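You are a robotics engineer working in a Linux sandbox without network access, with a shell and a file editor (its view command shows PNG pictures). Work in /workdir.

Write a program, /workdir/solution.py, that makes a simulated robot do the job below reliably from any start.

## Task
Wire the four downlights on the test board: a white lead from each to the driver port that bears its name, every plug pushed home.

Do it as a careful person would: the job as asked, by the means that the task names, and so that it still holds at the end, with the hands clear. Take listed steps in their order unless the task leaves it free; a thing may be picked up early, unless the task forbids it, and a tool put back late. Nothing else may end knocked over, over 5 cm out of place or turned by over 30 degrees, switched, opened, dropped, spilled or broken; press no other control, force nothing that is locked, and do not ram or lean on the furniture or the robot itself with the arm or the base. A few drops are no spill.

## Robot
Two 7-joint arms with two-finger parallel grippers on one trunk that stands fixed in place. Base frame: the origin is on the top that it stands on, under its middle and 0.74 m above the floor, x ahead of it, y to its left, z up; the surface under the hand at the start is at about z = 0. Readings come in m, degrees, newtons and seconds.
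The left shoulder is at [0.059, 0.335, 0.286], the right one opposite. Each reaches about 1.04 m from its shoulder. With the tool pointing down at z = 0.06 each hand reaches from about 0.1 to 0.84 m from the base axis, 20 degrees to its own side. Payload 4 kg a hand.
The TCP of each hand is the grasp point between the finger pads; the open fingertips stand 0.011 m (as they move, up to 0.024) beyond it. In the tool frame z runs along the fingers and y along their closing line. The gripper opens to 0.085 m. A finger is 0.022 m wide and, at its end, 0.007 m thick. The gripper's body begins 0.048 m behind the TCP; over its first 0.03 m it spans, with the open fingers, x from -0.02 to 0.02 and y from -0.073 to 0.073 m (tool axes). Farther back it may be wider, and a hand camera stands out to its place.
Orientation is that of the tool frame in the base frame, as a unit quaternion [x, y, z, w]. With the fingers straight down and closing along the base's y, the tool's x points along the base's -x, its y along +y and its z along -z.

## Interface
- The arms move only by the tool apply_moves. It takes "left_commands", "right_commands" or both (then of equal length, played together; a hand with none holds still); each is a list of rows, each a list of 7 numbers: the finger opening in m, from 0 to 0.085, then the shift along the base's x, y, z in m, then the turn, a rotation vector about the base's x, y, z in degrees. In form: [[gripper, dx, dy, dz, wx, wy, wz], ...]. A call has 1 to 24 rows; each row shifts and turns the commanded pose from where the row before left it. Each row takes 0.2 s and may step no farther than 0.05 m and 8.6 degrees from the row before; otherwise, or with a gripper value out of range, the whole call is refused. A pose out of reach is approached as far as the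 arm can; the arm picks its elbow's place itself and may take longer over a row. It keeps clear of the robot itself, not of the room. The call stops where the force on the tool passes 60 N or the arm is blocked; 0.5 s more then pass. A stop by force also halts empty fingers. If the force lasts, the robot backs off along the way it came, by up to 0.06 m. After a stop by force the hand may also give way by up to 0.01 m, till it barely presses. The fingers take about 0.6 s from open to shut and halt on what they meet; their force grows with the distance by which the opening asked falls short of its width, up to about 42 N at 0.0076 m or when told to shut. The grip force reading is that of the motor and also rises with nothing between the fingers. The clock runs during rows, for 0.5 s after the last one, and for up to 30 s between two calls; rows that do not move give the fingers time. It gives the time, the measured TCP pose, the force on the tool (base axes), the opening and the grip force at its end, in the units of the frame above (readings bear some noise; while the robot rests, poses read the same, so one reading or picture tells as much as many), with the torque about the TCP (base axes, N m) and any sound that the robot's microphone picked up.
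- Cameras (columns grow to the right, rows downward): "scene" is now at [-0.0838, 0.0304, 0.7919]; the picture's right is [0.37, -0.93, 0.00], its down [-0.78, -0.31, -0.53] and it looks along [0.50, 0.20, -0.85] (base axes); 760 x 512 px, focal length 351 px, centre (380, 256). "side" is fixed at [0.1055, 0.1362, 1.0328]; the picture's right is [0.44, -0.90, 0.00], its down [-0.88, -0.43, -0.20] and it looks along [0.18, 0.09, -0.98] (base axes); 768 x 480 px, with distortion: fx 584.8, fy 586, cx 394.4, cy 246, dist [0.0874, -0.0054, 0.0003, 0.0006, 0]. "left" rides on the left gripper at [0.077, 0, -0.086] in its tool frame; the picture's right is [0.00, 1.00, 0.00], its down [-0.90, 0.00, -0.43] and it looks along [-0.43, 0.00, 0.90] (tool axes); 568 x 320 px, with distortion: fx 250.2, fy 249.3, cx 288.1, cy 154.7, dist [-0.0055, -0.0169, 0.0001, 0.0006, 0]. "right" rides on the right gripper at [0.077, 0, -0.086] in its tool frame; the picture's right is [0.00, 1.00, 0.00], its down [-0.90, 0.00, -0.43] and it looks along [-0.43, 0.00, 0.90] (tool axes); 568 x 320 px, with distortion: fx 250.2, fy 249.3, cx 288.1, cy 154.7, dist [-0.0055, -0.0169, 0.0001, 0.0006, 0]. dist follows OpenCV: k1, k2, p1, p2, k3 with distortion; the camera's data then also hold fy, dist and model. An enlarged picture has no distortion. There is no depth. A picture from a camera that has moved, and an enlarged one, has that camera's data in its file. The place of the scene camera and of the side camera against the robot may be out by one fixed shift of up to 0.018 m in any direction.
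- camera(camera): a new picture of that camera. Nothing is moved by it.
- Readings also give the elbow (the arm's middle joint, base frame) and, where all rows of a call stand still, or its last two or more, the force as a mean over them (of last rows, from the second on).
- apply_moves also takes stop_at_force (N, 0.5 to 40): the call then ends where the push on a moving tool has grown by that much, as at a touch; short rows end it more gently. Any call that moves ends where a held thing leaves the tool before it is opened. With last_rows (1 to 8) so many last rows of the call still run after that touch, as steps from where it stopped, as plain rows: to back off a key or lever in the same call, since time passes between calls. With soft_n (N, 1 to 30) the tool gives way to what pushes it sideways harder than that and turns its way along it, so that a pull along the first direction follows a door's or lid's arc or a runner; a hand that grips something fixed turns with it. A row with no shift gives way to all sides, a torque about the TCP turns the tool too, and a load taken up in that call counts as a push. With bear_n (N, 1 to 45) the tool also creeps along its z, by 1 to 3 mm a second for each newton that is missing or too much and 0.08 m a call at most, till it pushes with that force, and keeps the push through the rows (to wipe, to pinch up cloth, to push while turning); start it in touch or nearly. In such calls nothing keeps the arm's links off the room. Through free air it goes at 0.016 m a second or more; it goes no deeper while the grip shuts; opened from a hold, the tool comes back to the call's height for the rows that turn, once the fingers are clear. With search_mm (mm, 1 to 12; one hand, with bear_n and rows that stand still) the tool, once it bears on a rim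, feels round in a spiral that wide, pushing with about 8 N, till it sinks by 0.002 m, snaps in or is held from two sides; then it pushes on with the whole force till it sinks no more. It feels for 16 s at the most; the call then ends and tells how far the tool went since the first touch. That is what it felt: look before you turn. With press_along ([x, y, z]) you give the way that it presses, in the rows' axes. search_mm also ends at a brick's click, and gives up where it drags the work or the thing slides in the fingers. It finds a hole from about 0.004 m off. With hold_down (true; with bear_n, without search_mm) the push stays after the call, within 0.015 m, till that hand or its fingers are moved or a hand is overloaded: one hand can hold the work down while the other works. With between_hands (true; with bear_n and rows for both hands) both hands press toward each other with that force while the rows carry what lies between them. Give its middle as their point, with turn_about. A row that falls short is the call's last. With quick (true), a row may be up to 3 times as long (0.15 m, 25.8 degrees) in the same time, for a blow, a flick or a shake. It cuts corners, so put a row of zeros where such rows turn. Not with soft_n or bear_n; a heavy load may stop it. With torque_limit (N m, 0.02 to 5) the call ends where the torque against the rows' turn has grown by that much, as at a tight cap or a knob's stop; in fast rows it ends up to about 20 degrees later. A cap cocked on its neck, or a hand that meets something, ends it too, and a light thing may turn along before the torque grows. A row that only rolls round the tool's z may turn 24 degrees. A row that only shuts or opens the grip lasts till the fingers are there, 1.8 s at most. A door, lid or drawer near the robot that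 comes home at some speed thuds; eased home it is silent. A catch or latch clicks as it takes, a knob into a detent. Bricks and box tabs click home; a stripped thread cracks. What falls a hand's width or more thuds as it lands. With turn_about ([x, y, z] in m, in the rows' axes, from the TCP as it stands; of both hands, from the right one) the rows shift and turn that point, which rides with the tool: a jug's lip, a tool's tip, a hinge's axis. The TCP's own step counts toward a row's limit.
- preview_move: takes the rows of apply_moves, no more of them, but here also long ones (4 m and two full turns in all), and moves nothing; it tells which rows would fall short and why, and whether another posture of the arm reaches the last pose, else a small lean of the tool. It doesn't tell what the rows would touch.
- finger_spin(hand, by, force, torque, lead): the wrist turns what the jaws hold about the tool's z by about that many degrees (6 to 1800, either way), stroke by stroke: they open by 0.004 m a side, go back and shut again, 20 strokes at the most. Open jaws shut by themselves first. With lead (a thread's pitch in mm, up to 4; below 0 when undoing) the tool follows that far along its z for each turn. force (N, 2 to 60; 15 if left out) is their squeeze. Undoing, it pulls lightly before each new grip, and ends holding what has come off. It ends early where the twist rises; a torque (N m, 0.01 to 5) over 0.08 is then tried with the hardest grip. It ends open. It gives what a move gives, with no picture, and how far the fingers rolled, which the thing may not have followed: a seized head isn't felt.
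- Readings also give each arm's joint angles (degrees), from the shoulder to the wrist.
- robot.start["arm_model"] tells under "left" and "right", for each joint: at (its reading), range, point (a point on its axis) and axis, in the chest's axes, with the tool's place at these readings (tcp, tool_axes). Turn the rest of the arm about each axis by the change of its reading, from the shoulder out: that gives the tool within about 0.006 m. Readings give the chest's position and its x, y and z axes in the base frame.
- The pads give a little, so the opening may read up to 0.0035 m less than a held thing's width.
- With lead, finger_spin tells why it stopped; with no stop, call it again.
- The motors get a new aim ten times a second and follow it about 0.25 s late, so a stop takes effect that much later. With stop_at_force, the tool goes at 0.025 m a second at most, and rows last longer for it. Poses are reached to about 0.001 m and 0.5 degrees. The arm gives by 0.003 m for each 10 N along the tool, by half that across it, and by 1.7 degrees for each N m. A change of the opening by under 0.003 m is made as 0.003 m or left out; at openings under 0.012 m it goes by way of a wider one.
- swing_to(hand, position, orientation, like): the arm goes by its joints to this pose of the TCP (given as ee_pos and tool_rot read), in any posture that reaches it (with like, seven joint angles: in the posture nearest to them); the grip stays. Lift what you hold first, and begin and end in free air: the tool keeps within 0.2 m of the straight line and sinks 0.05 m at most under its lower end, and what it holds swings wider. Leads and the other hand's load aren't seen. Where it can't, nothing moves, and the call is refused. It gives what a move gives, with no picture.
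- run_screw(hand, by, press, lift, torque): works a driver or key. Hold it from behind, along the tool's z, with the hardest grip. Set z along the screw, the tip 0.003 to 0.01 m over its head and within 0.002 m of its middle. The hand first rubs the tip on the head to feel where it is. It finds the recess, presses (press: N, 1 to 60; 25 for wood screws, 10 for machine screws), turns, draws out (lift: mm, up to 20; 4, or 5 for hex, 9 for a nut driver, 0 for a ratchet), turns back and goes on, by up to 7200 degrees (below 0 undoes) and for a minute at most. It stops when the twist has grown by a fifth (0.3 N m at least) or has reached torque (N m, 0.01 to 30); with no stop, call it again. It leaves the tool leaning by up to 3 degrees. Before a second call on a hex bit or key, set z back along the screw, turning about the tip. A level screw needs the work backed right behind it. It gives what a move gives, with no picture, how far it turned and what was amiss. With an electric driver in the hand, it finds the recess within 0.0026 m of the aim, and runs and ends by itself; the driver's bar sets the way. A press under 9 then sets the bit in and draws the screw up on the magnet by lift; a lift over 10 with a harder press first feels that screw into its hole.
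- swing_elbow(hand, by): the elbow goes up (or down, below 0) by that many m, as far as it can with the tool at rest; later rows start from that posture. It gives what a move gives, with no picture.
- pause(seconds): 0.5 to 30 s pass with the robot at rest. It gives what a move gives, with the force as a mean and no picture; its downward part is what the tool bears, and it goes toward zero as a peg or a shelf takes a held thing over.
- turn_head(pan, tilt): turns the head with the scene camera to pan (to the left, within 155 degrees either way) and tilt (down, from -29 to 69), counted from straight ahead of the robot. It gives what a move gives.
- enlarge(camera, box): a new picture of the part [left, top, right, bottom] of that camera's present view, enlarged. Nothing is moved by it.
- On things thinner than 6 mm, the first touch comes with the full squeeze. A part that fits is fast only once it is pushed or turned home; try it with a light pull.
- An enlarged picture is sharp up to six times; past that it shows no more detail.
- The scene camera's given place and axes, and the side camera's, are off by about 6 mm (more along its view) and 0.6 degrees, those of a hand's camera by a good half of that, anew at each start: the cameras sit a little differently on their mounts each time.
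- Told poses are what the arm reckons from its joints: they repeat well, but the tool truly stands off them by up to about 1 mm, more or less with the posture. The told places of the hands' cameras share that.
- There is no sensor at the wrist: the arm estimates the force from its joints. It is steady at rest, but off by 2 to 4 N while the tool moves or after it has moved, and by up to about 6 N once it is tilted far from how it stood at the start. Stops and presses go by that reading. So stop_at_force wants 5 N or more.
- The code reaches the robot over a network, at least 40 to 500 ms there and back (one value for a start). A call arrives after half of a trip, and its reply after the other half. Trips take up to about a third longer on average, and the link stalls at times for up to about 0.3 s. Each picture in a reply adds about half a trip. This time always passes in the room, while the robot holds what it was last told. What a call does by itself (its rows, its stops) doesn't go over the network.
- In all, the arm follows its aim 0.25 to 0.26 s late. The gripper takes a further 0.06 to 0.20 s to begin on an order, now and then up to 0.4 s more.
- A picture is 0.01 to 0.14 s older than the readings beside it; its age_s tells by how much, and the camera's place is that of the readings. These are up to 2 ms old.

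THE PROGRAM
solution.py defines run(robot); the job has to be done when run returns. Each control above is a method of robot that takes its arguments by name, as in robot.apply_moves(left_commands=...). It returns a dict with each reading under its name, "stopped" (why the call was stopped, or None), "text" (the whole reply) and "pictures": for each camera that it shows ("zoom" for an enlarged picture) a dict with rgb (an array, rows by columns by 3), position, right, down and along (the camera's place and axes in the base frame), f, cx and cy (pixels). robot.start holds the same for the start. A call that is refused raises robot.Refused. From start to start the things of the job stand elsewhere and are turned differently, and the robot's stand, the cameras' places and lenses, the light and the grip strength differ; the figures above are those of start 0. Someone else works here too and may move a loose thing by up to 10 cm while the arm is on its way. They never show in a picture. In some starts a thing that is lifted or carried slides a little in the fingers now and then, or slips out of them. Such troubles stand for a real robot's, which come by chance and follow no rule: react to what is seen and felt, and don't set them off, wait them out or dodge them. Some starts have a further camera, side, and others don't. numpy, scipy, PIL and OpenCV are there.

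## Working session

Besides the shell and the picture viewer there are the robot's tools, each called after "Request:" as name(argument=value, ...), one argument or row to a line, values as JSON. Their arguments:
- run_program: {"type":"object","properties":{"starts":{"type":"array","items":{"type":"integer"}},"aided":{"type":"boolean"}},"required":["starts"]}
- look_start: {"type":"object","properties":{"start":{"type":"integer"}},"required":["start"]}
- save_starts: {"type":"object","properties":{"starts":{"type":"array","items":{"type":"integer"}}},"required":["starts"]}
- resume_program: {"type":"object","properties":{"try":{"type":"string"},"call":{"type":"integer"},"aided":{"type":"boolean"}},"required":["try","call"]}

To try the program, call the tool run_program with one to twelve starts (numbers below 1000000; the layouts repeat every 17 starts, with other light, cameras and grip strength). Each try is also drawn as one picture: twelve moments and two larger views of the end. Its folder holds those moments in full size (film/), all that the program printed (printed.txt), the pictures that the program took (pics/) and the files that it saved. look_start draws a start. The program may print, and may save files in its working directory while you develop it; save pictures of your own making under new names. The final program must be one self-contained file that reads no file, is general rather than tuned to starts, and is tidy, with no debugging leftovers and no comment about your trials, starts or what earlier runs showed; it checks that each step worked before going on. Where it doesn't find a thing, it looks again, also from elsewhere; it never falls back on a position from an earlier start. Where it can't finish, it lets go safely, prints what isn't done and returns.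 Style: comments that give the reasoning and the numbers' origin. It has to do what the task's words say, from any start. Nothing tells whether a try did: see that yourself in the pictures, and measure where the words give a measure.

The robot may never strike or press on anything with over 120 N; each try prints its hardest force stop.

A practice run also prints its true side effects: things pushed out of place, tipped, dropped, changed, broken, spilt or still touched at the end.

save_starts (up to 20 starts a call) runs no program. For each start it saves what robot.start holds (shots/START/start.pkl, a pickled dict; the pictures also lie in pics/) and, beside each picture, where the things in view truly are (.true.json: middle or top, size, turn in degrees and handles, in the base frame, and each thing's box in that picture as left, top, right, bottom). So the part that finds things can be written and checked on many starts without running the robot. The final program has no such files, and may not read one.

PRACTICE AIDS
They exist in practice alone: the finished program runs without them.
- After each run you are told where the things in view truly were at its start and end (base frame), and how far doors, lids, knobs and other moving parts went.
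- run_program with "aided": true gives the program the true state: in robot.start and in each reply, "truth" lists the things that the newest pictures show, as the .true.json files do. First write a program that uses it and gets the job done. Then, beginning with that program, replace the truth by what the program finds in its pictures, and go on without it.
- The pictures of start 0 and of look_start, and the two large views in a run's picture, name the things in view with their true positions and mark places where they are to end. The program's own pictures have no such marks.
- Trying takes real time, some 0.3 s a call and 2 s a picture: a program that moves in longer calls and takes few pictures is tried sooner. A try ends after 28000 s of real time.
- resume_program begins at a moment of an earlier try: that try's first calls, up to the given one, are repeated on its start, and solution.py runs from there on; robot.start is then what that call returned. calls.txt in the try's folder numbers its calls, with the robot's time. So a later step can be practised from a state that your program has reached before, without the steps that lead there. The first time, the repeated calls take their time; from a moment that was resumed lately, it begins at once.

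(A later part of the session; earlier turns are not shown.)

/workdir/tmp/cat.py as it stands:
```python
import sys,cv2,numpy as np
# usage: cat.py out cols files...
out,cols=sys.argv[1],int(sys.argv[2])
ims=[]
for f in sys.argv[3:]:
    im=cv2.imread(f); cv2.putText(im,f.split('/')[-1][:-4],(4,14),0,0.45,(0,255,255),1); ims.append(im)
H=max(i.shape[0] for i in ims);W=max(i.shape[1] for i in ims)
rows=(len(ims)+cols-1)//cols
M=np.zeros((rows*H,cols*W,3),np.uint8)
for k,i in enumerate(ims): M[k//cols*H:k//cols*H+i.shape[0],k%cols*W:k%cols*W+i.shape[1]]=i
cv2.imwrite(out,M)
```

View /workdir/tmp/a.png

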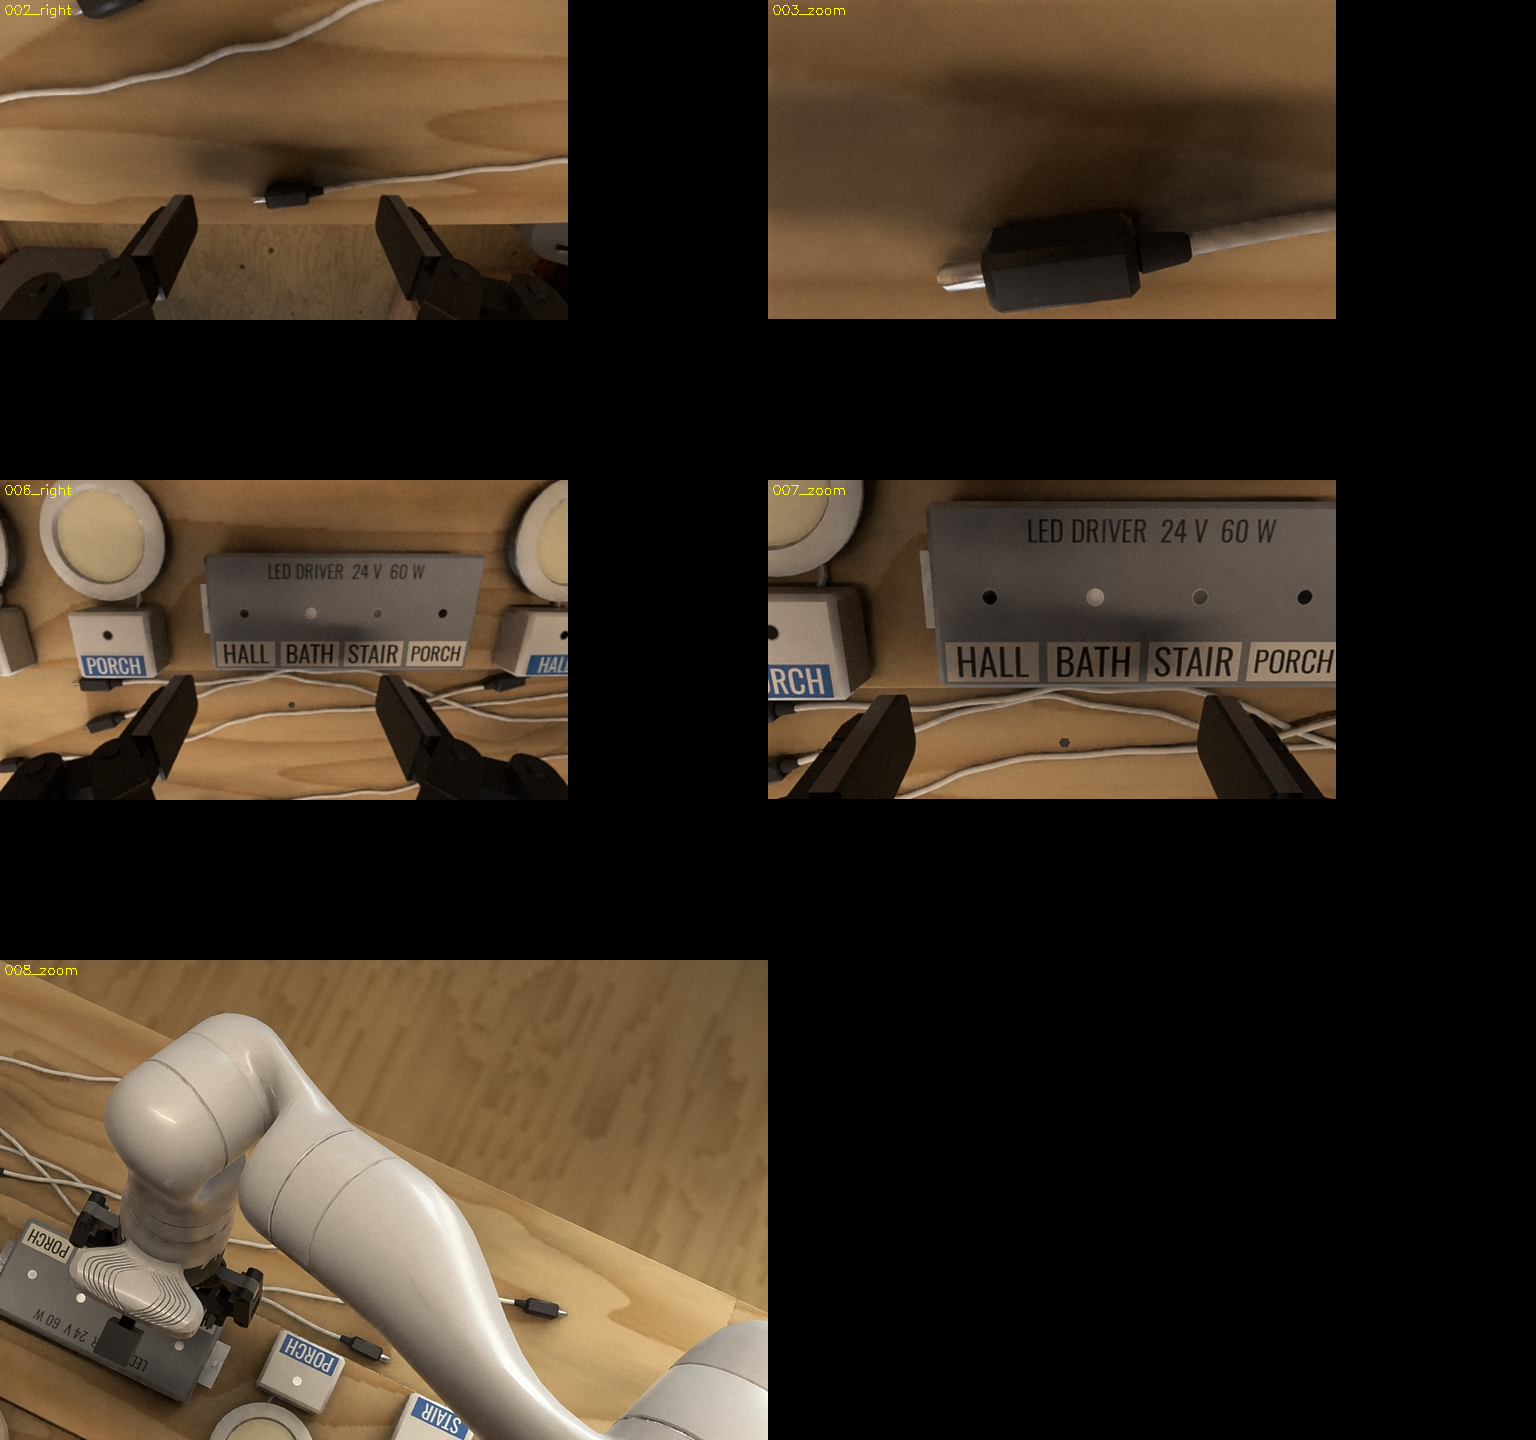

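View /workdir/runs/002_start0/film.png

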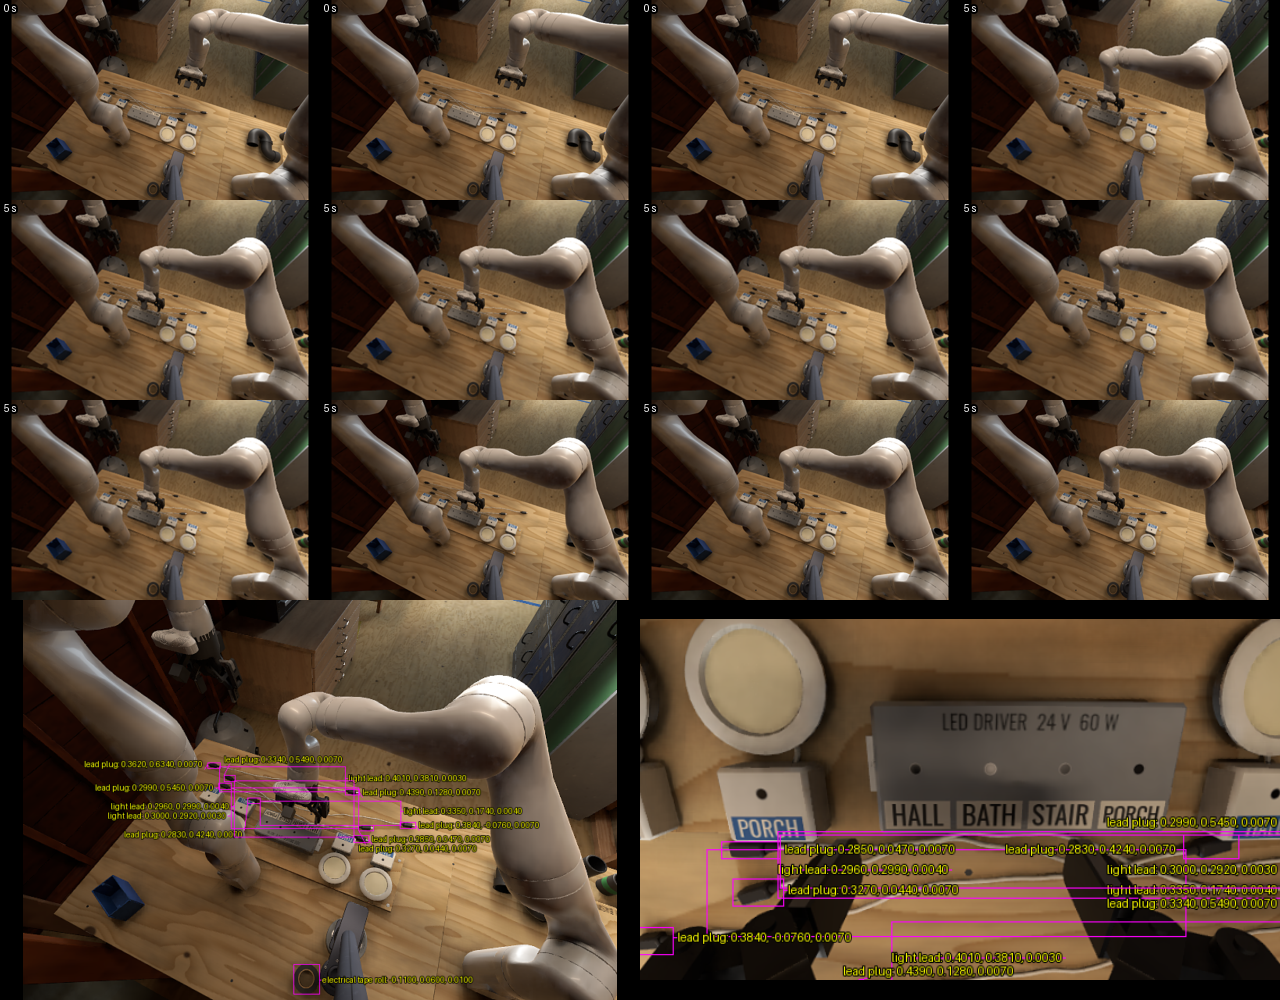

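```bash
cd /workdir; cat > lib.py <<'E'
import numpy as np, cv2, pickle, time
from scipy.spatial.transform import Rotation as Rot
def rot(ax,deg):
    return Rot.from_rotvec(np.radians(deg)*np.asarray(ax,float)/np.linalg.norm(ax)).as_matrix()
X,Y,Z=np.eye(3)
def unit(v): return np.asarray(v,float)/np.linalg.norm(v)
def rodr(a,t):
    K=np.array([[0,-a[2],a[1]],[a[2],0,-a[0]],[-a[1],a[0],0]])
    return np.eye(3)+np.sin(t)*K+(1-np.cos(t))*K@K
class Kin:
    def __init__(s,start,hand):
        m=start['arm_model'][hand]; c=np.array(start['chest position'])
        s.at=np.array(m['at']); s.rng=np.array(m['range']); s.pt=np.array(m['point'])+c
        s.ax=np.array(m['axis']); s.ax/=np.linalg.norm(s.ax,axis=1)[:,None]
        s.tcp=np.array(m['tcp'])+c; s.R=np.array(m['tool_axes']).T
    def fk(s,q):
        R=np.eye(3); t=np.zeros(3); P=[];A=[]
        for i in range(7):
            P.append(R@s.pt[i]+t); A.append(R@s.ax[i])
            Ri=rodr(s.ax[i],np.radians(q[i]-s.at[i]))
            t=t+R@(s.pt[i]-Ri@s.pt[i]); R=R@Ri
        return R@s.tcp+t,R@s.R,np.array(P),np.array(A)
    def ik(s,p,R,q0,it=60):
        q=np.array(q0,float)
        for k in range(it):
            pp,RR,P,A=s.fk(q)
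            e=np.r_[p-pp,0.3*Rot.from_matrix(R@RR.T).as_rotvec()]
            if np.linalg.norm(e)<2e-4: return q,0
            J=np.vstack([np.cross(A,pp-P).T,0.3*A.T])
            dq=J.T@np.linalg.solve(J@J.T+1e-4*np.eye(6),e)
            dq*=min(1,0.3/np.abs(dq).max())
            q=np.clip(q+np.degrees(dq),s.rng[:,0]+1,s.rng[:,1]-1)
        return q,np.linalg.norm(e)
def toolR(yaw,pitch,roll=0):
    """tool x heads to yaw; pitch>0: tool z leans toward that heading (camera on top)."""
    R0=np.diag([1.,-1,-1])
    return rot(Z,yaw)@rot(X,roll)@rot(Y,-pitch)@R0
E
cat > tmp/k.py <<'E'
import sys; sys.path.insert(0,'/workdir')
from lib import *
d=pickle.load(open('shots/0/start.pkl','rb'))
K=Kin(d,'left')
np.set_printoptions(precision=3,suppress=True,linewidth=200)
p,R,P,A=K.fk(np.zeros(7)); print(p,R,P,A,sep='\n')
q0=[0,10,0,120,0,50,0]
p,R,P,A=K.fk(q0); print(p,R)
for name,p,R in [('ins',[0.24,y,0.07],toolR(0,-40)) for y in (-0.05,0.08,0.2,0.33,0.45,0.6)]+[('pickm',[x,y,0.026],toolR(-90,50)) for x in (0.28,0.33,0.43) for y in (-0.15,0,0.1,0.17)]+[('pickp',[x,y,0.026],toolR(90,50)) for x in (0.28,0.33,0.43) for y in (0.35,0.45,0.56,0.67)]:
    q,e=K.ik(np.array(p),R,q0); print(name,p,q.round(),round(e,4),K.fk(q)[2][3])
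E
python3 tmp/k.py
```

```text
[0.06  0.329 1.33 ]
[[-1. -0. -0.]
 [ 0. -1. -0.]
 [-0. -0.  1.]]
[[0.06  0.33  0.157]
 [0.06  0.335 0.286]
 [0.06  0.342 0.496]
 [0.06  0.335 0.706]
 [0.06  0.329 0.915]
 [0.06  0.329 1.021]
 [0.06  0.329 1.188]]
[[ 0.  0. -1.]
 [ 0.  1.  0.]
 [-0.  0.  1.]
 [-0.  1.  0.]
 [-0. -0.  1.]
 [ 0.  1.  0.]
 [-0. -0.  1.]]
[0.374 0.329 0.189] [[ 1.  0.  0.]
 [ 0. -1.  0.]
 [ 0. -0. -1.]]
ins [0.24, -0.05, 0.07] [ 35.  54. -18.  87. -16.  69. -39.] 0 [0.341 0.142 0.536]
ins [0.24, 0.08, 0.07] [ 24.  47. -14. 105. -14.  63. -27.] 0 [0.342 0.212 0.575]
ins [0.24, 0.2, 0.07] [ 12.  43.  -9. 115.  -8.  60. -14.] 0 [0.339 0.275 0.596]
ins [0.24, 0.33, 0.07] [  0.  41.   1. 120.  -0.  59.   0.] 0 [0.335 0.335 0.604]
ins [0.24, 0.45, 0.07] [-11.  42.  10. 117.   7.  60.  14.] 0 [0.336 0.389 0.598]
ins [0.24, 0.6, 0.07] [-25.  47.  17. 103.  14.  64.  30.] 0 [0.338 0.464 0.572]
pickm [0.28, -0.15, 0.026] [ 13.  69. -49. 127.  -1. -33.  67.] 0 [0.442 0.248 0.442]
pickm [0.28, 0, 0.026] [-18.  82. -60. 143. -16. -35. 106.] 0 [0.452 0.47  0.348]
pickm [0.28, 0.1, 0.026] [ 34.  72.  51. 144. -95. 100. 174.] 0.1221 [0.395 0.111 0.414]
pickm [0.28, 0.17, 0.026] [-25.  57.  -6. 144. -91.  41. 174.] 0.1822 [0.379 0.482 0.514]
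pickm [0.33, -0.15, 0.026] [  8.  69. -50. 121.  -1. -23.  70.] 0 [0.449 0.284 0.439]
pickm [0.33, 0, 0.026] [-21.  77. -58. 135. -16. -21. 106.] 0 [0.438 0.486 0.384]
pickm [0.33, 0.1, 0.026] [-41.  77. -56. 138. -38. -10. 140.] 0 [0.362 0.604 0.387]
pickm [0.33, 0.17, 0.026] [-46.  66. -41. 136. -59.  11. 170.] 0 [0.317 0.611 0.464]
pickm [0.43, -0.15, 0.026] [  2.  71. -51. 105.   1.  -5.  73.] 0 [0.456 0.326 0.427]
pickm [0.43, 0, 0.026] [-21.  72. -54. 117. -13.   0. 102.] 0 [0.428 0.482 0.422]
pickm [0.43, 0.1, 0.026] [-34.  69. -49. 120. -25.  11. 123.] 0 [0.377 0.557 0.444]
pickm [0.43, 0.17, 0.026] [-41.  65. -42. 118. -29.  22. 133.] 0 [0.341 0.583 0.47 ]
pickp [0.28, 0.35, 0.026] [  56.   54.   15.  132.   37.   38. -171.] 0 [0.255 0.05  0.532]
pickp [0.28, 0.45, 0.026] [  56.   63.   38.  144.   55.   12. -174.] 0 [0.277 0.023 0.476]
pickp [0.28, 0.56, 0.026] [ -34.   76.  -50.  144.   98.  103. -174.] 0.1326 [0.391 0.566 0.392]
pickp [0.28, 0.67, 0.026] [  19.   81.   65.  144.   23.  -36. -109.] 0.0132 [0.457 0.204 0.348]
pickp [0.33, 0.35, 0.026] [  55.   55.   22.  126.   34.   40. -160.] 0 [0.265 0.052 0.527]
pickp [0.33, 0.45, 0.026] [  47.   58.   32.  135.   54.   23. -169.] 0 [0.31  0.073 0.506]
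pickp [0.33, 0.56, 0.026] [  43.   75.   61.  140.   50.  -11. -150.] 0 [0.363 0.056 0.388]
pickp [0.33, 0.67, 0.026] [  21.   75.   62.  137.   22.  -22. -109.] 0 [0.443 0.189 0.388]
pickp [0.43, 0.35, 0.026] [  50.   59.   30.  110.   26.   45. -141.] 0 [0.294 0.056 0.503]
pickp [0.43, 0.45, 0.026] [  44.   60.   38.  118.   32.   29. -138.] 0 [0.33  0.082 0.493]
pickp [0.43, 0.56, 0.026] [  35.   65.   49.  122.   31.   12. -127.] 0 [0.38  0.117 0.457]
pickp [0.43, 0.67, 0.026] [  21.   69.   55.  119.   17.   -0. -103.] 0 [0.431 0.196 0.432]
```

```bash
cd /workdir; cat >> lib.py <<'E'
class Bot:
    def __init__(s,robot):
        s.robot=robot; s.r=robot.start; s.g={h:min(0.085,s.r[h+'_opening']) for h in ('left','right')}
        s.K={h:Kin(pickle.load(open('/workdir/shots/0/start.pkl','rb')),h) for h in ('left','right')}
    def pose(s,h): return np.array(s.r[h+'_ee_pos']), Rot.from_quat(s.r[h+'_tool_rot']).as_matrix()
    def q(s,h): return np.array(s.r[h+'_joint angles'])
    def show(s,h,tag=''):
        r=s.r
        print(tag,r['clock'],h,r[h+'_ee_pos'],'F',r[h+'_contact_force'],'T',r[h+'_wrist_torque'],'open',r[h+'_opening'],r[h+'_gripper_force'],'q',np.round(s.q(h)).tolist(),r['stopped'],[l for l in r['text'].split('\n') if not l.startswith(('left_','right_','chest','head','clock')) and 'joints allow' not in l])
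    def rows(s,h,rows,tag='',**kw):
        s.r=s.robot.apply_moves(**{h+'_commands':[[float(v) for v in r] for r in rows]},**kw); s.show(h,tag); return s.r
    def go(s,h,p,R=None,g=None,step=0.04,tag='go',**kw):
        p0,R0=s.pose(h); R=R0 if R is None else R
        if g is not None: s.g[h]=g
        w=Rot.from_matrix(R@R0.T).as_rotvec(degrees=True); d=np.array(p)-p0
        n=int(max(1,np.ceil(np.linalg.norm(d)/step),np.ceil(np.linalg.norm(w)/8)))
        rows=[[s.g[h],*(d/n),*(w/n)]]*n
        for k in range(0,n,24): s.rows(h,rows[k:k+24],tag,**kw)
        return s.r
    def grip(s,h,g):
        s.g[h]=g; return s.rows(h,[[g,0,0,0,0,0,0]]*2,'grip')
    def swing(s,h,p,R,like=None):
        kw={} if like is None else {'like':[float(v) for v in like]}
        s.r=s.robot.swing_to(hand=h,position=[float(v) for v in p],orientation=Rot.from_matrix(R).as_quat().tolist(),**kw); s.show(h,'swing')
    def cam(s,c): return s.robot.camera(camera=c)['pictures'][c]
    def zoom(s,c,box): return s.robot.enlarge(camera=c,box=[float(v) for v in box])['pictures']['zoom']
    def zoom_at(s,h,P,zoom):
        p,R=s.pose(h); C,RC=campose(p,R); v=RC.T@(np.array(P)-C)
        u=288+250*v[0]/v[2]; w=155+250*v[1]/v[2]; a,b=284/zoom,160/zoom
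        u=np.clip(u,a,568-a); w=np.clip(w,b,320-b)
        return s.zoom(h,[u-a,w-b,u+a,w+b])
CAMP=np.array([0.077,0,-0.086]); CAMR=np.array([[0,1,0],[-0.9026,0,-0.4306],[-0.4306,0,0.9026]]).T
def campose(p,R): return p+R@CAMP,R@CAMR
def lookpose(C,target,yaw):
    """tool pose with the camera at C looking at target; picture's up toward yaw"""
    al=unit(np.array(target)-C); up=np.array([np.cos(np.radians(yaw)),np.sin(np.radians(yaw)),0.])
    dn=unit(-(up-al*(up@al))); rt=np.cross(dn,al)
    R=np.array([rt,dn,al]).T@CAMR.T
    return np.array(C)-R@CAMP,R
def proj(c,P):
    v=(np.asarray(P)-c['position'])@np.array([c['right'],c['down'],c['along']]).T
    return np.stack([c['cx']+c['f']*v[...,0]/v[...,2],c['cy']+c.get('fy',c['f'])*v[...,1]/v[...,2]],-1)
def ray(c,u,v):
    return unit(np.array(c['along'])+np.array(c['right'])*(u-c['cx'])/c['f']+np.array(c['down'])*(v-c['cy'])/c.get('fy',c['f']))
def onplane(c,u,v,z):
    r=ray(c,u,v); return c['position']+r*(z-c['position'][2])/r[2]
def load(path):
    import json
    c=json.load(open(path+'.json')); c={k:(np.array(v) if isinstance(v,list) else v) for k,v in c.items()}
    c['rgb']=cv2.imread(path+'.png')[:,:,::-1].copy(); return c
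E
cat > solution.py <<'E'
import sys; sys.path.insert(0,'/workdir')
from lib import *
def run(robot):
    b=Bot(robot)
    # look at the left hand with the right camera
    b.go('left',[0.40,0.40,0.12],toolR(180,0))
    b.go('right',*lookpose(np.array([0.40,0.05,0.30]),[0.40,0.40,0.19],90+40))
    b.zoom_at('right',[0.40,0.40,0.19],1.8)
    b.grip('left',0.013)
    b.zoom_at('right',[0.40,0.40,0.19],1.8)
    b.zoom_at('right',[0.40,0.40,0.13],5)
    b.cam('left')
    b.go('left',[0.40,0.40,0.12],toolR(-100,0))
    b.zoom_at('right',[0.40,0.40,0.19],1.8)
    b.zoom_at('right',[0.40,0.40,0.13],5)
    b.grip('left',0.03)
    b.zoom_at('right',[0.40,0.40,0.13],5)
    b.grip('left',0.085)
    b.go('left',[0.40,0.55,0.25],toolR(180,0))
    for y in (-0.03,0.1,0.22,0.3):
        for x in (0.2,0.3):
            b.go('right',*lookpose(np.array([x,y,0.25]),[x+0.03,y+0.03,0],180))
            b.zoom_at('right',[0.22,y+0.01,0.045],2)
E
```

```text
(no output)
```

Request:
run_program(
  starts=[0],
)

```text
start 0: the program ran to its end; ended at 35 s after 30 calls; force stops 0; side effects: none; picture: runs/003_start0/film.png
truly, at the start (base frame, m): light lead middle [0.401, 0.381, 0.003]; lead plug middle [0.439, 0.128, 0.007], turned 50.0 degrees; lead plug middle [0.362, 0.634, 0.007], turned 85.0 degrees; light lead middle [0.335, 0.174, 0.004]; lead plug middle [0.384, -0.076, 0.007], turned 23.0 degrees; lead plug middle [0.283, 0.424, 0.007], turned 103.0 degrees; light lead middle [0.296, 0.299, 0.004]; lead plug middle [0.285, 0.047, 0.007], turned 86.0 degrees; lead plug middle [0.334, 0.549, 0.007], turned 95.0 degrees; light lead middle [0.3, 0.292, 0.003]; lead plug middle [0.327, 0.044, 0.007], turned 73.0 degrees; lead plug middle [0.299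, 0.545, 0.007], turned 110.0 degrees
truly, at the end (base frame, m): light lead middle [0.401, 0.381, 0.003]; lead plug middle [0.439, 0.128, 0.007], turned 50.0 degrees; lead plug middle [0.362, 0.634, 0.007], turned 85.0 degrees; light lead middle [0.335, 0.174, 0.004]; lead plug middle [0.384, -0.076, 0.007], turned 23.0 degrees; lead plug middle [0.283, 0.424, 0.007], turned 103.0 degrees; light lead middle [0.296, 0.299, 0.004]; lead plug middle [0.285, 0.047, 0.007], turned 86.0 degrees; lead plug middle [0.334, 0.549, 0.007], turned 95.0 degrees; light lead middle [0.3, 0.292, 0.003]; lead plug middle [0.327, 0.044, 0.007], turned 73.0 degrees; lead plug middle [0.299, 0.545, 0.007], turned 110.0 degrees
go 2.8 left [0.3993, 0.3997, 0.1202] F [-0.5, -0.5, -0.5] T [-0.07, 0.04, 0.06] open 0.0852 0.0 q [0.0, 22.0, 16.0, 121.0, -9.0, 38.0, -159.0] None []
go 5.8 right [0.4309, 0.1521, 0.2566] F [3.5, -2.1, -1.3] T [0.11, 0.23, 0.15] open 0.0852 0.0 q [-10.0, 76.0, -69.0, 86.0, -26.0, 44.0, 175.0] None []
grip 8.4 left [0.3993, 0.3997, 0.1202] F [-0.4, -0.3, -0.6] T [-0.1, 0.03, 0.06] open 0.0128 0.0 q [0.0, 22.0, 16.0, 121.0, -9.0, 38.0, -159.0] None []
go 12.2 left [0.4018, 0.3995, 0.1208] F [0.3, 0.3, -1.3] T [-0.22, 0.14, -0.01] open 0.0128 0.1 q [40.0, 68.0, 104.0, 122.0, -64.0, 90.0, -176.0] None []
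grip 13.8 left [0.401, 0.3995, 0.1204] F [0.5, 0.4, -1.3] T [-0.24, 0.16, -0.01] open 0.0299 0.0 q [40.0, 68.0, 104.0, 122.0, -64.0, 90.0, -175.0] None []
grip 15.5 left [0.401, 0.3996, 0.1203] F [0.5, 0.4, -1.3] T [-0.24, 0.16, 0.0] open 0.0852 0.0 q [40.0, 68.0, 104.0, 122.0, -64.0, 90.0, -175.0] None []
go 18.5 left [0.3993, 0.5508, 0.2504] F [0.5, 0.7, -2.9] T [-0.31, 0.19, -0.02] open 0.0852 0.0 q [19.0, 42.0, 92.0, 100.0, -42.0, 84.0, -101.0] None []
go 20.9 right [0.2447, -0.0181, 0.1449] F [0.4, 1.0, 0.3] T [-0.21, -0.01, 0.28] open 0.0852 0.0 q [13.0, 33.0, -45.0, 110.0, 5.0, 50.0, 123.0] None []
go 22.5 right [0.3454, -0.0173, 0.144] F [-0.3, -0.1, 1.3] T [-0.12, -0.07, 0.08] open 0.0852 0.1 q [10.0, 41.0, -42.0, 95.0, 9.0, 61.0, 130.0] None []
go 25.1 right [0.2459, 0.1122, 0.1464] F [1.3, -0.2, -0.1] T [0.0, -0.04, 0.04] open 0.0852 0.0 q [31.0, 43.0, -41.0, 90.0, 8.0, 58.0, 113.0] None []
go 27.4 right [0.3441, 0.1128, 0.1438] F [1.1, 1.1, 0.9] T [-0.06, 0.08, 0.13] open 0.0852 0.0 q [27.0, 49.0, -38.0, 76.0, 10.0, 68.0, 121.0] None []
go 29.1 right [0.2449, 0.2337, 0.1447] F [1.0, 0.5, 1.0] T [0.0, -0.05, 0.01] open 0.0852 0.0 q [45.0, 54.0, -37.0, 65.0, 10.0, 68.0, 108.0] None []
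go 30.6 right [0.3456, 0.2311, 0.144] F [-0.2, 1.5, 0.3] T [-0.24, -0.14, 0.0] open 0.0852 0.0 q [42.0, 61.0, -36.0, 48.0, 12.0, 80.0, 116.0] None []
go 32.2 right [0.2462, 0.3135, 0.1447] F [0.9, 0.4, 1.7] T [-0.11, -0.12, 0.08] open 0.0852 0.0 q [55.0, 63.0, -35.0, 41.0, 12.0, 80.0, 107.0] None []
go 34.7 right [0.3456, 0.3129, 0.1453] F [-0.9, 2.4, 1.6] T [-0.37, -0.28, 0.03] open 0.0852 0.1 q [57.0, 77.0, -33.0, 5.0, 12.0, 102.0, 118.0] None []
```

```bash
cd /workdir; P=runs/003_start0/pics; ls $P/*.png | tr '\n' ' '; python3 tmp/cat.py tmp/a.png 3 $(ls $P/*.png | tail -n +5 | head -15)
```

```text
runs/003_start0/pics/000_left.png runs/003_start0/pics/000_right.png runs/003_start0/pics/000_scene.png runs/003_start0/pics/000_side.png runs/003_start0/pics/004_zoom.png runs/003_start0/pics/006_zoom.png runs/003_start0/pics/007_zoom.png runs/003_start0/pics/008_left.png runs/003_start0/pics/011_zoom.png runs/003_start0/pics/012_zoom.png runs/003_start0/pics/014_zoom.png runs/003_start0/pics/019_zoom.png runs/003_start0/pics/021_zoom.png runs/003_start0/pics/024_zoom.png runs/003_start0/pics/026_zoom.png runs/003_start0/pics/028_zoom.png runs/003_start0/pics/031_zoom.png runs/003_start0/pics/033_zoom.png runs/003_start0/pics/035_zoom.png 
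```

View /workdir/tmp/a.png

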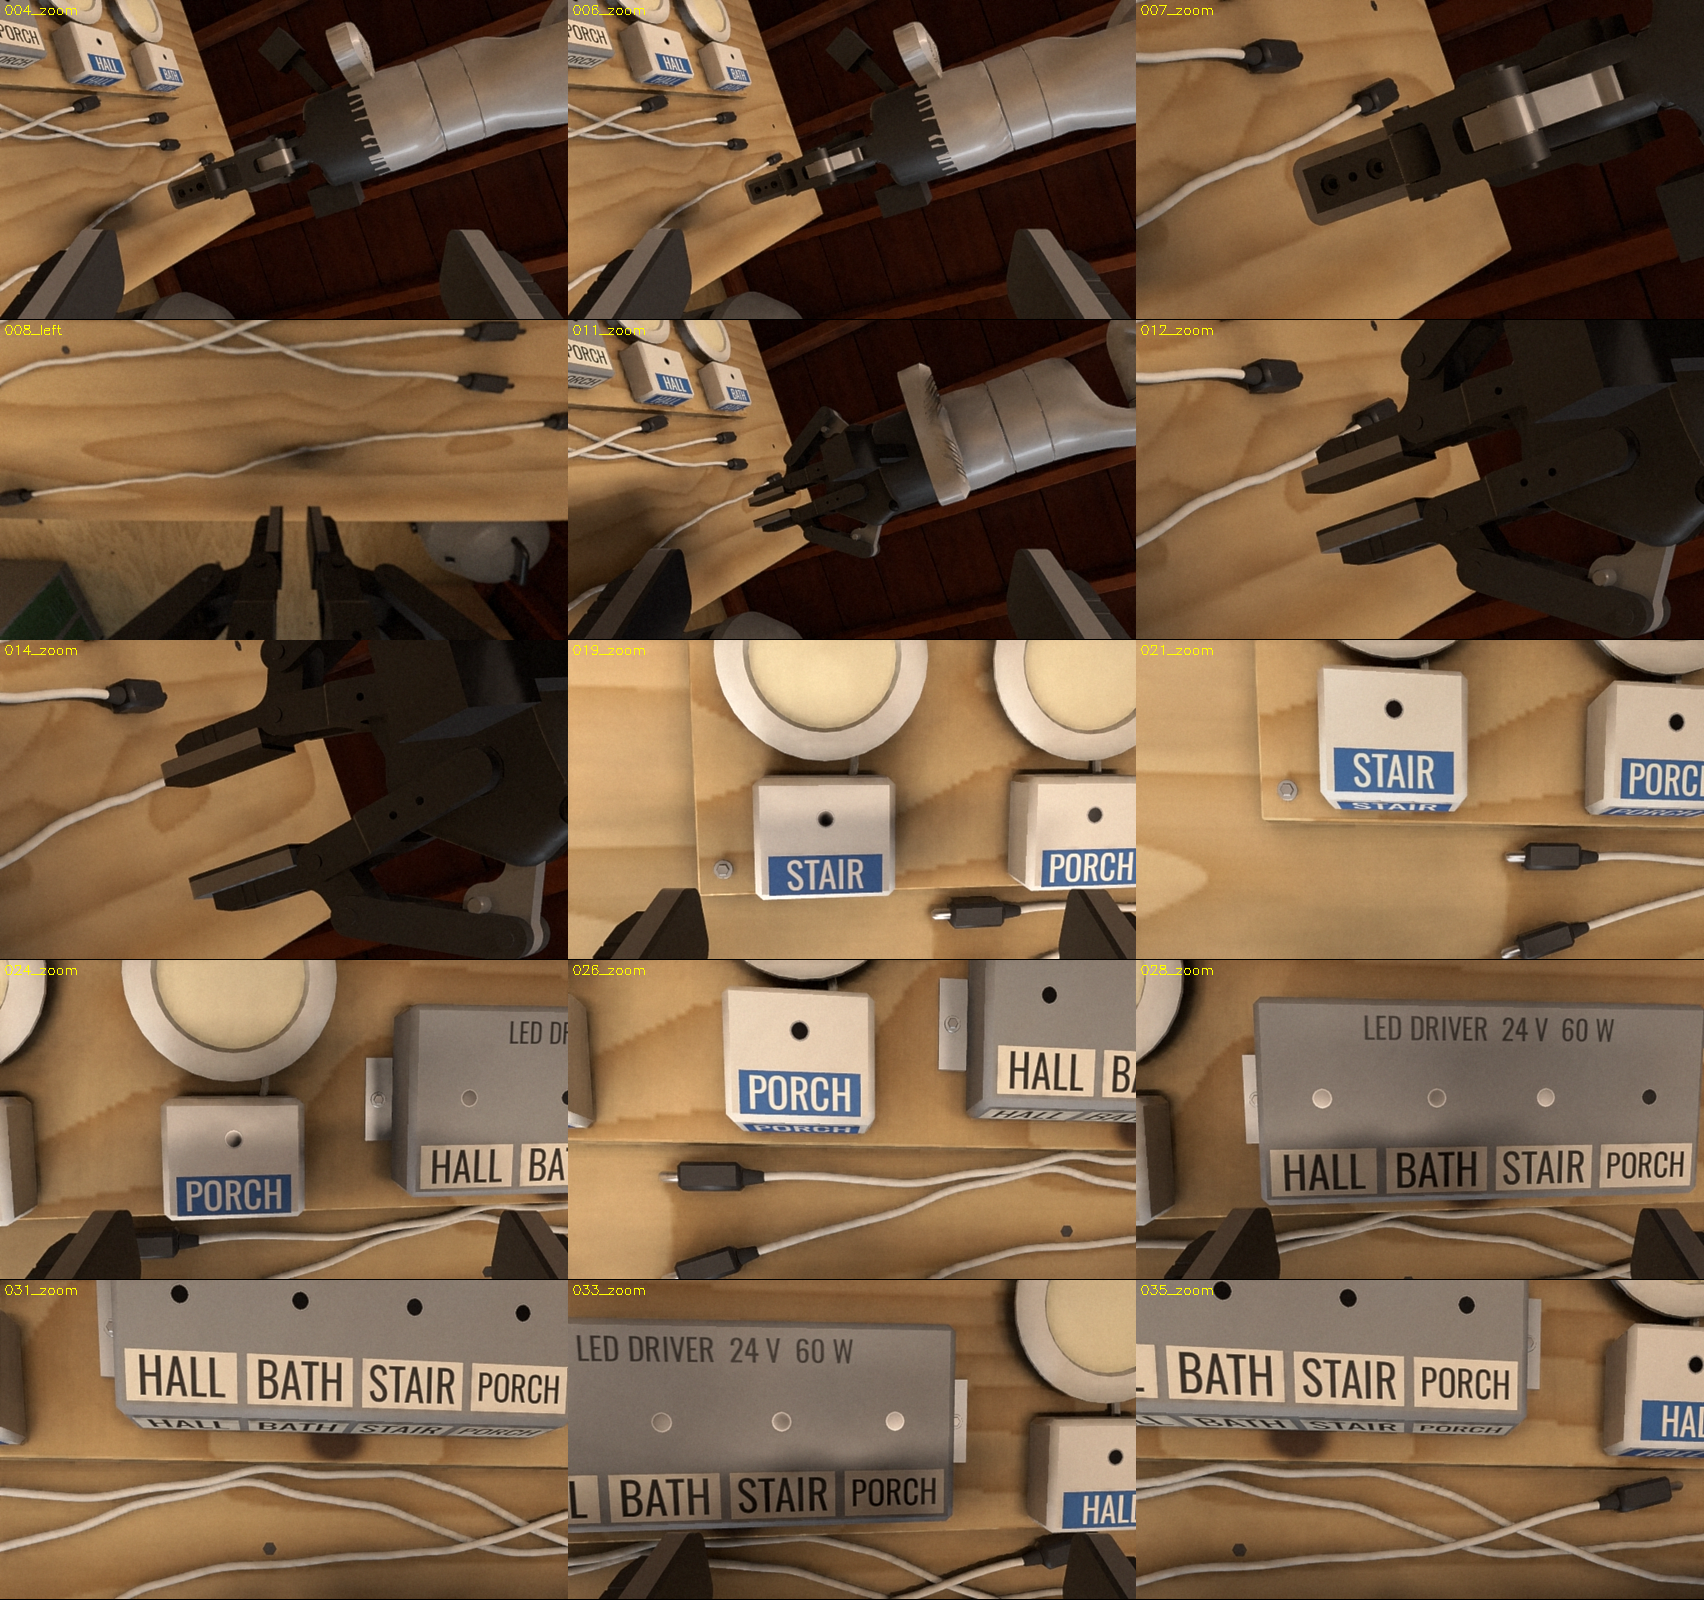

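```bash
cd /workdir; cat > tmp/tri.py <<'E'
import sys; sys.path.insert(0,'/workdir')
from lib import *
from scipy.optimize import least_squares
np.set_printoptions(precision=4,suppress=True,linewidth=200)
P='runs/003_start0/pics/'
off={'019':(568,640),'021':(1136,640),'024':(0,960),'026':(568,960),'028':(1136,960),'031':(0,1280),'033':(568,1280),'035':(1136,1280)}
obs={'S':{'019':(825.5,819.5),'021':(1394,709)},'P':{'019':(1095,815),'021':(1676.5,722),'024':(234,1138.5),'026':(799.5,1030.5)},
'd0':{'024':(469.5,1098),'026':(1049.3,995),'028':(1322,1098),'031':(179.5,1294)},'d1':{'028':(1437,1097.5),'031':(300.5,1301),'033':(661.5,1422),'035':(1222.5,1291)},
'd2':{'028':(1546,1097),'031':(414.5,1307),'033':(781.5,1421.5),'035':(1348,1298)},'d3':{'028':(1649,1097),'031':(522.5,1313),'033':(895,1421),'035':(1466.5,1305)},'H':{'033':(1115.5,1457),'035':(1696,1364)}}
C={k:load(P+k+'_zoom') for k in off}
for n,o in obs.items():
    f=lambda X:np.concatenate([proj(C[k],X)-(np.array(v)-off[k]) for k,v in o.items()])
    r=least_squares(f,[0.22,0.1,0.04]); print(n,r.x,r.fun.round(1))
def ortho(c,z,x0,x1,y0,y1,res):
    ys,xs=np.meshgrid(np.arange(y0,y1,res),np.arange(x0,x1,res))
    uv=proj(c,np.stack([xs,ys,np.full_like(xs,z)],-1)).astype(np.float32)
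    return cv2.remap(c['rgb'],uv[...,0],uv[...,1],cv2.INTER_CUBIC)
a=ortho(C['028'],0.0445,0.15,0.28,0.14,0.37,0.00025); b=ortho(C['024'],0.04,0.15,0.28,0.02,0.25,0.00025)
cv2.imwrite('tmp/a.png',np.vstack([a,b])[:,:,::-1])
E
python3 tmp/tri.py
```

```text
S [ 0.228  -0.0315  0.0448] [-0.2  0.   0.2 -0. ]
P [0.2277 0.0887 0.0435] [-0.4 -0.8  0.7 -0.2 -0.1  0.4 -0.2  0.5]
d0 [0.2108 0.1896 0.0478] [-0.3 -0.3 -0.  -0.7  0.9  0.6 -0.5  0.3]
d1 [0.2106 0.2356 0.0476] [ 0.7 -0.3 -0.7 -0.5  0.5  0.3 -0.4  0.4]
d2 [0.2106 0.2816 0.0478] [ 0.6 -0.3 -0.4 -0.5  0.   0.2 -0.2  0.6]
d3 [0.2108 0.3276 0.0477] [ 1.1 -0.7 -0.3 -0.3 -0.5  0.2 -0.2  0.7]
H [0.2277 0.4282 0.0445] [-0.3 -0.   0.3  0. ]
```

View /workdir/tmp/a.png

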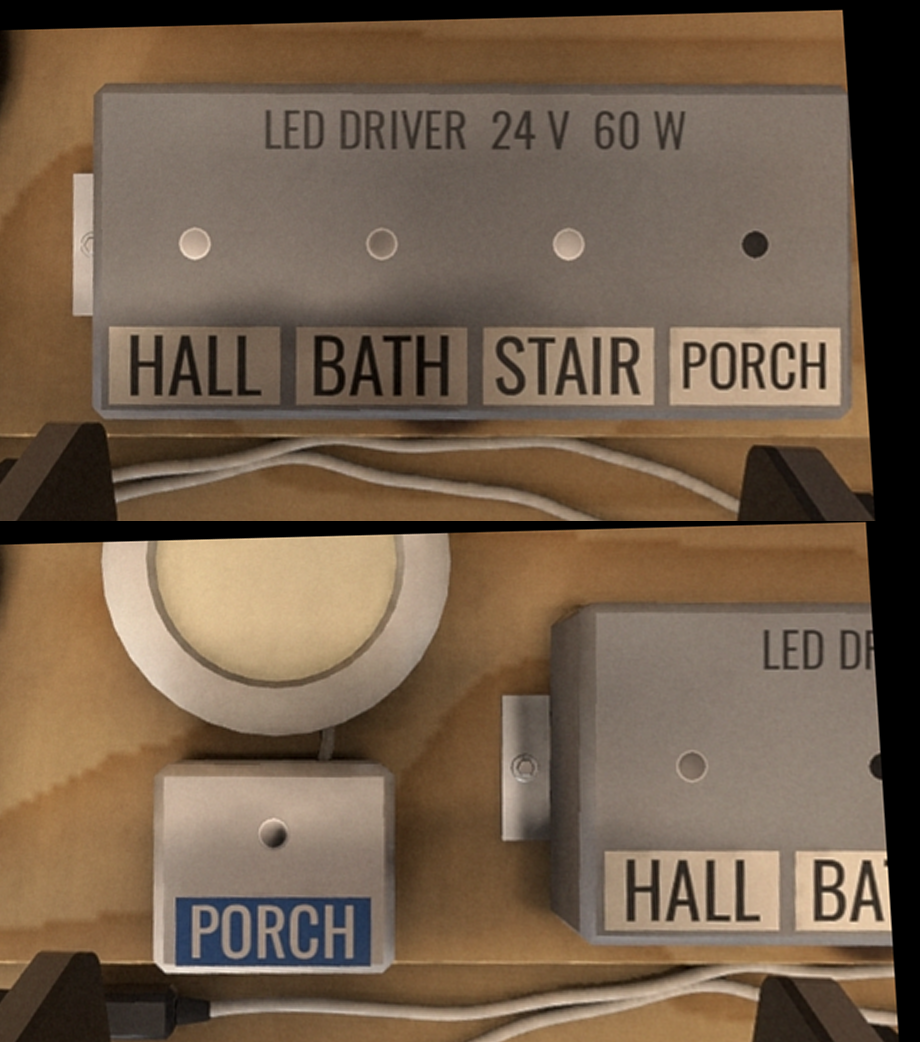

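```bash
cd /workdir; cat >> lib.py <<'E'
def grasp_pose(c,head,theta,side,Ta,floor=0.0,roll=0):
    """c: body centre; head: pin heading deg; side +1 camera on pin side; returns tool pose & plug in tool"""
    a=np.array([np.cos(np.radians(head)),np.sin(np.radians(head)),0])
    R=toolR(head,theta) if side>0 else toolR(head+180,-theta)
    t=np.radians(theta)
    Th=0.0015+0.008*np.sin(t)-0.003*np.cos(t)+0.003
    T=np.array([c[0],c[1],floor+Th])+Ta*a
    p=T-0.024*R[:,2]
    cc=np.array([c[0],c[1],floor+0.0065])
    return p,R,R.T@(cc-p),R.T@a
def plugs(r): return [(t['centre'],t['tilt']) for t in r.get('truth',[]) if t['name']=='lead plug']
E
cat > tmp/k.py <<'E'
import sys; sys.path.insert(0,'/workdir')
from lib import *
d=pickle.load(open('shots/0/start.pkl','rb'))
K=Kin(d,'left')
np.set_printoptions(precision=3,suppress=True,linewidth=200)
q0=[0,20,0,120,0,40,-120]
for th in (15,25):
  for yaw in (120,150,165,180,200):
    for y in (-0.03,0.19,0.33,0.55):
        q,e=K.ik(np.array([0.23,y,0.07]),toolR(yaw,90-th),[0,60,0,90,0,90,-150]); print(th,yaw,y,q.round(),round(e,4),K.fk(q)[2][3])
E
python3 tmp/k.py
```

```text
15 120 -0.03 [  63.  100.    9.    3.  -10.  116. -174.] 0.2885 [ 0.252 -0.038  0.215]
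15 120 0.19 [  53.   68.    3.   89.    7.   97. -174.] 0 [0.298 0.02  0.441]
15 120 0.33 [  42.   65.    5.  110.   18.   79. -174.] 0 [0.346 0.077 0.463]
15 120 0.55 [  24.   68.   22.  126.   44.   52. -174.] 0 [0.42  0.178 0.44 ]
15 150 -0.03 [  58.   85.   27.   39.  -40.  116. -174.] 0.1602 [ 0.286 -0.023  0.317]
15 150 0.19 [  40.   69.   10.   88.   -8.   99. -174.] 0 [0.365 0.082 0.436]
15 150 0.33 [  23.   66.    6.  101.    8.   87. -173.] 0 [0.416 0.185 0.456]
15 150 0.55 [   2.   67.   17.  105.   28.   74. -161.] 0 [0.447 0.319 0.451]
15 165 -0.03 [  57.   82.   33.   55.  -50.  116. -174.] 0.1124 [ 0.294 -0.015  0.344]
15 165 0.19 [  33.   69.   13.   90.  -16.   99. -174.] 0 [0.391 0.12  0.438]
15 165 0.33 [  14.   66.    8.   99.    2.   89. -172.] 0 [0.435 0.239 0.453]
15 165 0.55 [  -6.   68.   18.   96.   21.   83. -158.] 0 [0.449 0.375 0.441]
15 180 -0.03 [  55.   79.   37.   70.  -59.  116. -174.] 0.0781 [ 0.301 -0.006  0.364]
15 180 0.19 [  26.   68.   15.   94.  -23.   97. -174.] 0 [0.414 0.164 0.441]
15 180 0.33 [   6.   67.   10.   98.   -5.   91. -172.] 0 [0.445 0.294 0.451]
15 180 0.55 [ -14.   70.   19.   88.   14.   92. -156.] 0 [0.444 0.429 0.428]
15 200 -0.03 [  54.   76.   41.   88.  -69.  116. -174.] 0.0407 [0.309 0.005 0.381]
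15 200 0.19 [  15.   67.   15.  102.  -31.   92. -174.] 0 [0.436 0.236 0.45 ]
15 200 0.33 [  -5.   67.   12.  100.  -13.   91. -172.] 0 [0.445 0.367 0.451]
15 200 0.55 [ -24.   72.   21.   80.    4.  101. -157.] 0 [0.425 0.498 0.41 ]
25 120 -0.03 [  67.   79.   14.   43.  -12.  116. -174.] 0.0621 [ 0.225 -0.049  0.364]
25 120 0.19 [  53.   61.    3.   96.    7.   88. -174.] 0 [0.287 0.04  0.489]
25 120 0.33 [  41.   57.    4.  115.   19.   71. -174.] 0 [0.332 0.103 0.513]
25 120 0.55 [  20.   59.   21.  131.   49.   46. -174.] 0 [0.403 0.211 0.499]
25 150 -0.03 [  64.   78.   35.   55.  -41.  116. -174.] 0.0603 [ 0.247 -0.037  0.372]
25 150 0.19 [  41.   62.   10.   95.   -9.   90. -174.] 0 [0.345 0.093 0.485]
25 150 0.33 [  22.   59.    6.  107.    8.   78. -173.] 0 [0.394 0.198 0.505]
25 150 0.55 [   1.   59.   17.  111.   28.   67. -160.] 0 [0.422 0.331 0.501]
25 165 -0.03 [  63.   76.   42.   65.  -52.  116. -174.] 0.0514 [ 0.253 -0.032  0.38 ]
25 165 0.19 [  34.   61.   14.   97.  -16.   90. -174.] 0 [0.369 0.126 0.486]
25 165 0.33 [  14.   59.    7.  105.    2.   81. -173.] 0 [0.411 0.247 0.502]
25 165 0.55 [  -7.   61.   18.  102.   20.   75. -157.] 0 [0.424 0.38  0.49 ]
25 180 -0.03 [  62.   75.   48.   77.  -61.  116. -174.] 0.0416 [ 0.258 -0.027  0.388]
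25 180 0.19 [  28.   61.   16.  100.  -24.   88. -174.] 0 [0.388 0.163 0.489]
25 180 0.33 [   6.   59.    9.  105.   -5.   82. -173.] 0 [0.42  0.296 0.5  ]
25 180 0.55 [ -14.   63.   19.   94.   13.   83. -156.] 0 [0.422 0.429 0.477]
25 200 -0.03 [  61.   74.   52.   94.  -71.  116. -174.] 0.0286 [ 0.263 -0.022  0.396]
25 200 0.19 [  17.   60.   17.  108.  -32.   84. -174.] 0 [0.408 0.226 0.498]
25 200 0.33 [  -4.   59.   12.  106.  -13.   82. -172.] 0 [0.421 0.362 0.5  ]
25 200 0.55 [ -24.   65.   21.   86.    3.   92. -157.] 0 [0.407 0.491 0.46 ]
```

```bash
cd /workdir; cat > solution.py <<'E'
import sys; sys.path.insert(0,'/workdir')
from lib import *
def run(robot):
    b=Bot(robot); K=b.K['left']
    b.go('right',*lookpose(np.array([0.42,-0.18,0.33]),[0.28,0.25,0.05],110))
    def views(P,z=4):
        b.cam('left'); b.zoom_at('left',P,3); b.cam('right'); b.zoom_at('right',P,6); b.cam('side')
    def do(c,head,S):
        p,R,cT,aT=grasp_pose(c,head,45,1,-0.001)
        print('plug in tool',cT,aT)
        q,e=K.ik(p+[0,0,0.1],R,[0,30,0,120,0,30,-head]); print(q,e)
        b.swing('left',p+[0,0,0.1],R,q)
        b.go('left',p+[0,0,0.03],R,0.035)
        views(c)
        b.go('left',p,R,step=0.01)
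        b.grip('left',0)
        views(c)
        b.go('left',p+[0,0,0.12],R)
        Ri=toolR(0,-45)
        tip=cT+0.023*aT
        pi=np.array(S)-Ri@tip
        b.go('left',pi+[0,0,0.05],Ri)
        views(S)
        b.go('left',pi+[0,0,0.004],Ri,step=0.01)
        views(S)
        b.rows('left',[[0,0,0,0,0,0,0]]*5,'search',bear_n=35,search_mm=5,press_along=[0,0,-1])
        views(S)
        b.grip('left',0.035)
        p,R=b.pose('left')
        b.go('left',p-0.05*R[:,2],R)
        b.go('left',p+[0.08,0,0.15],R)
        views(S)
        print(plugs(b.r))
    do([0.439,0.127,0.0065],-82,[0.2108,0.1896,0.044])
    print(plugs(robot.camera(camera='side')))
E
```

```text
(no output)
```

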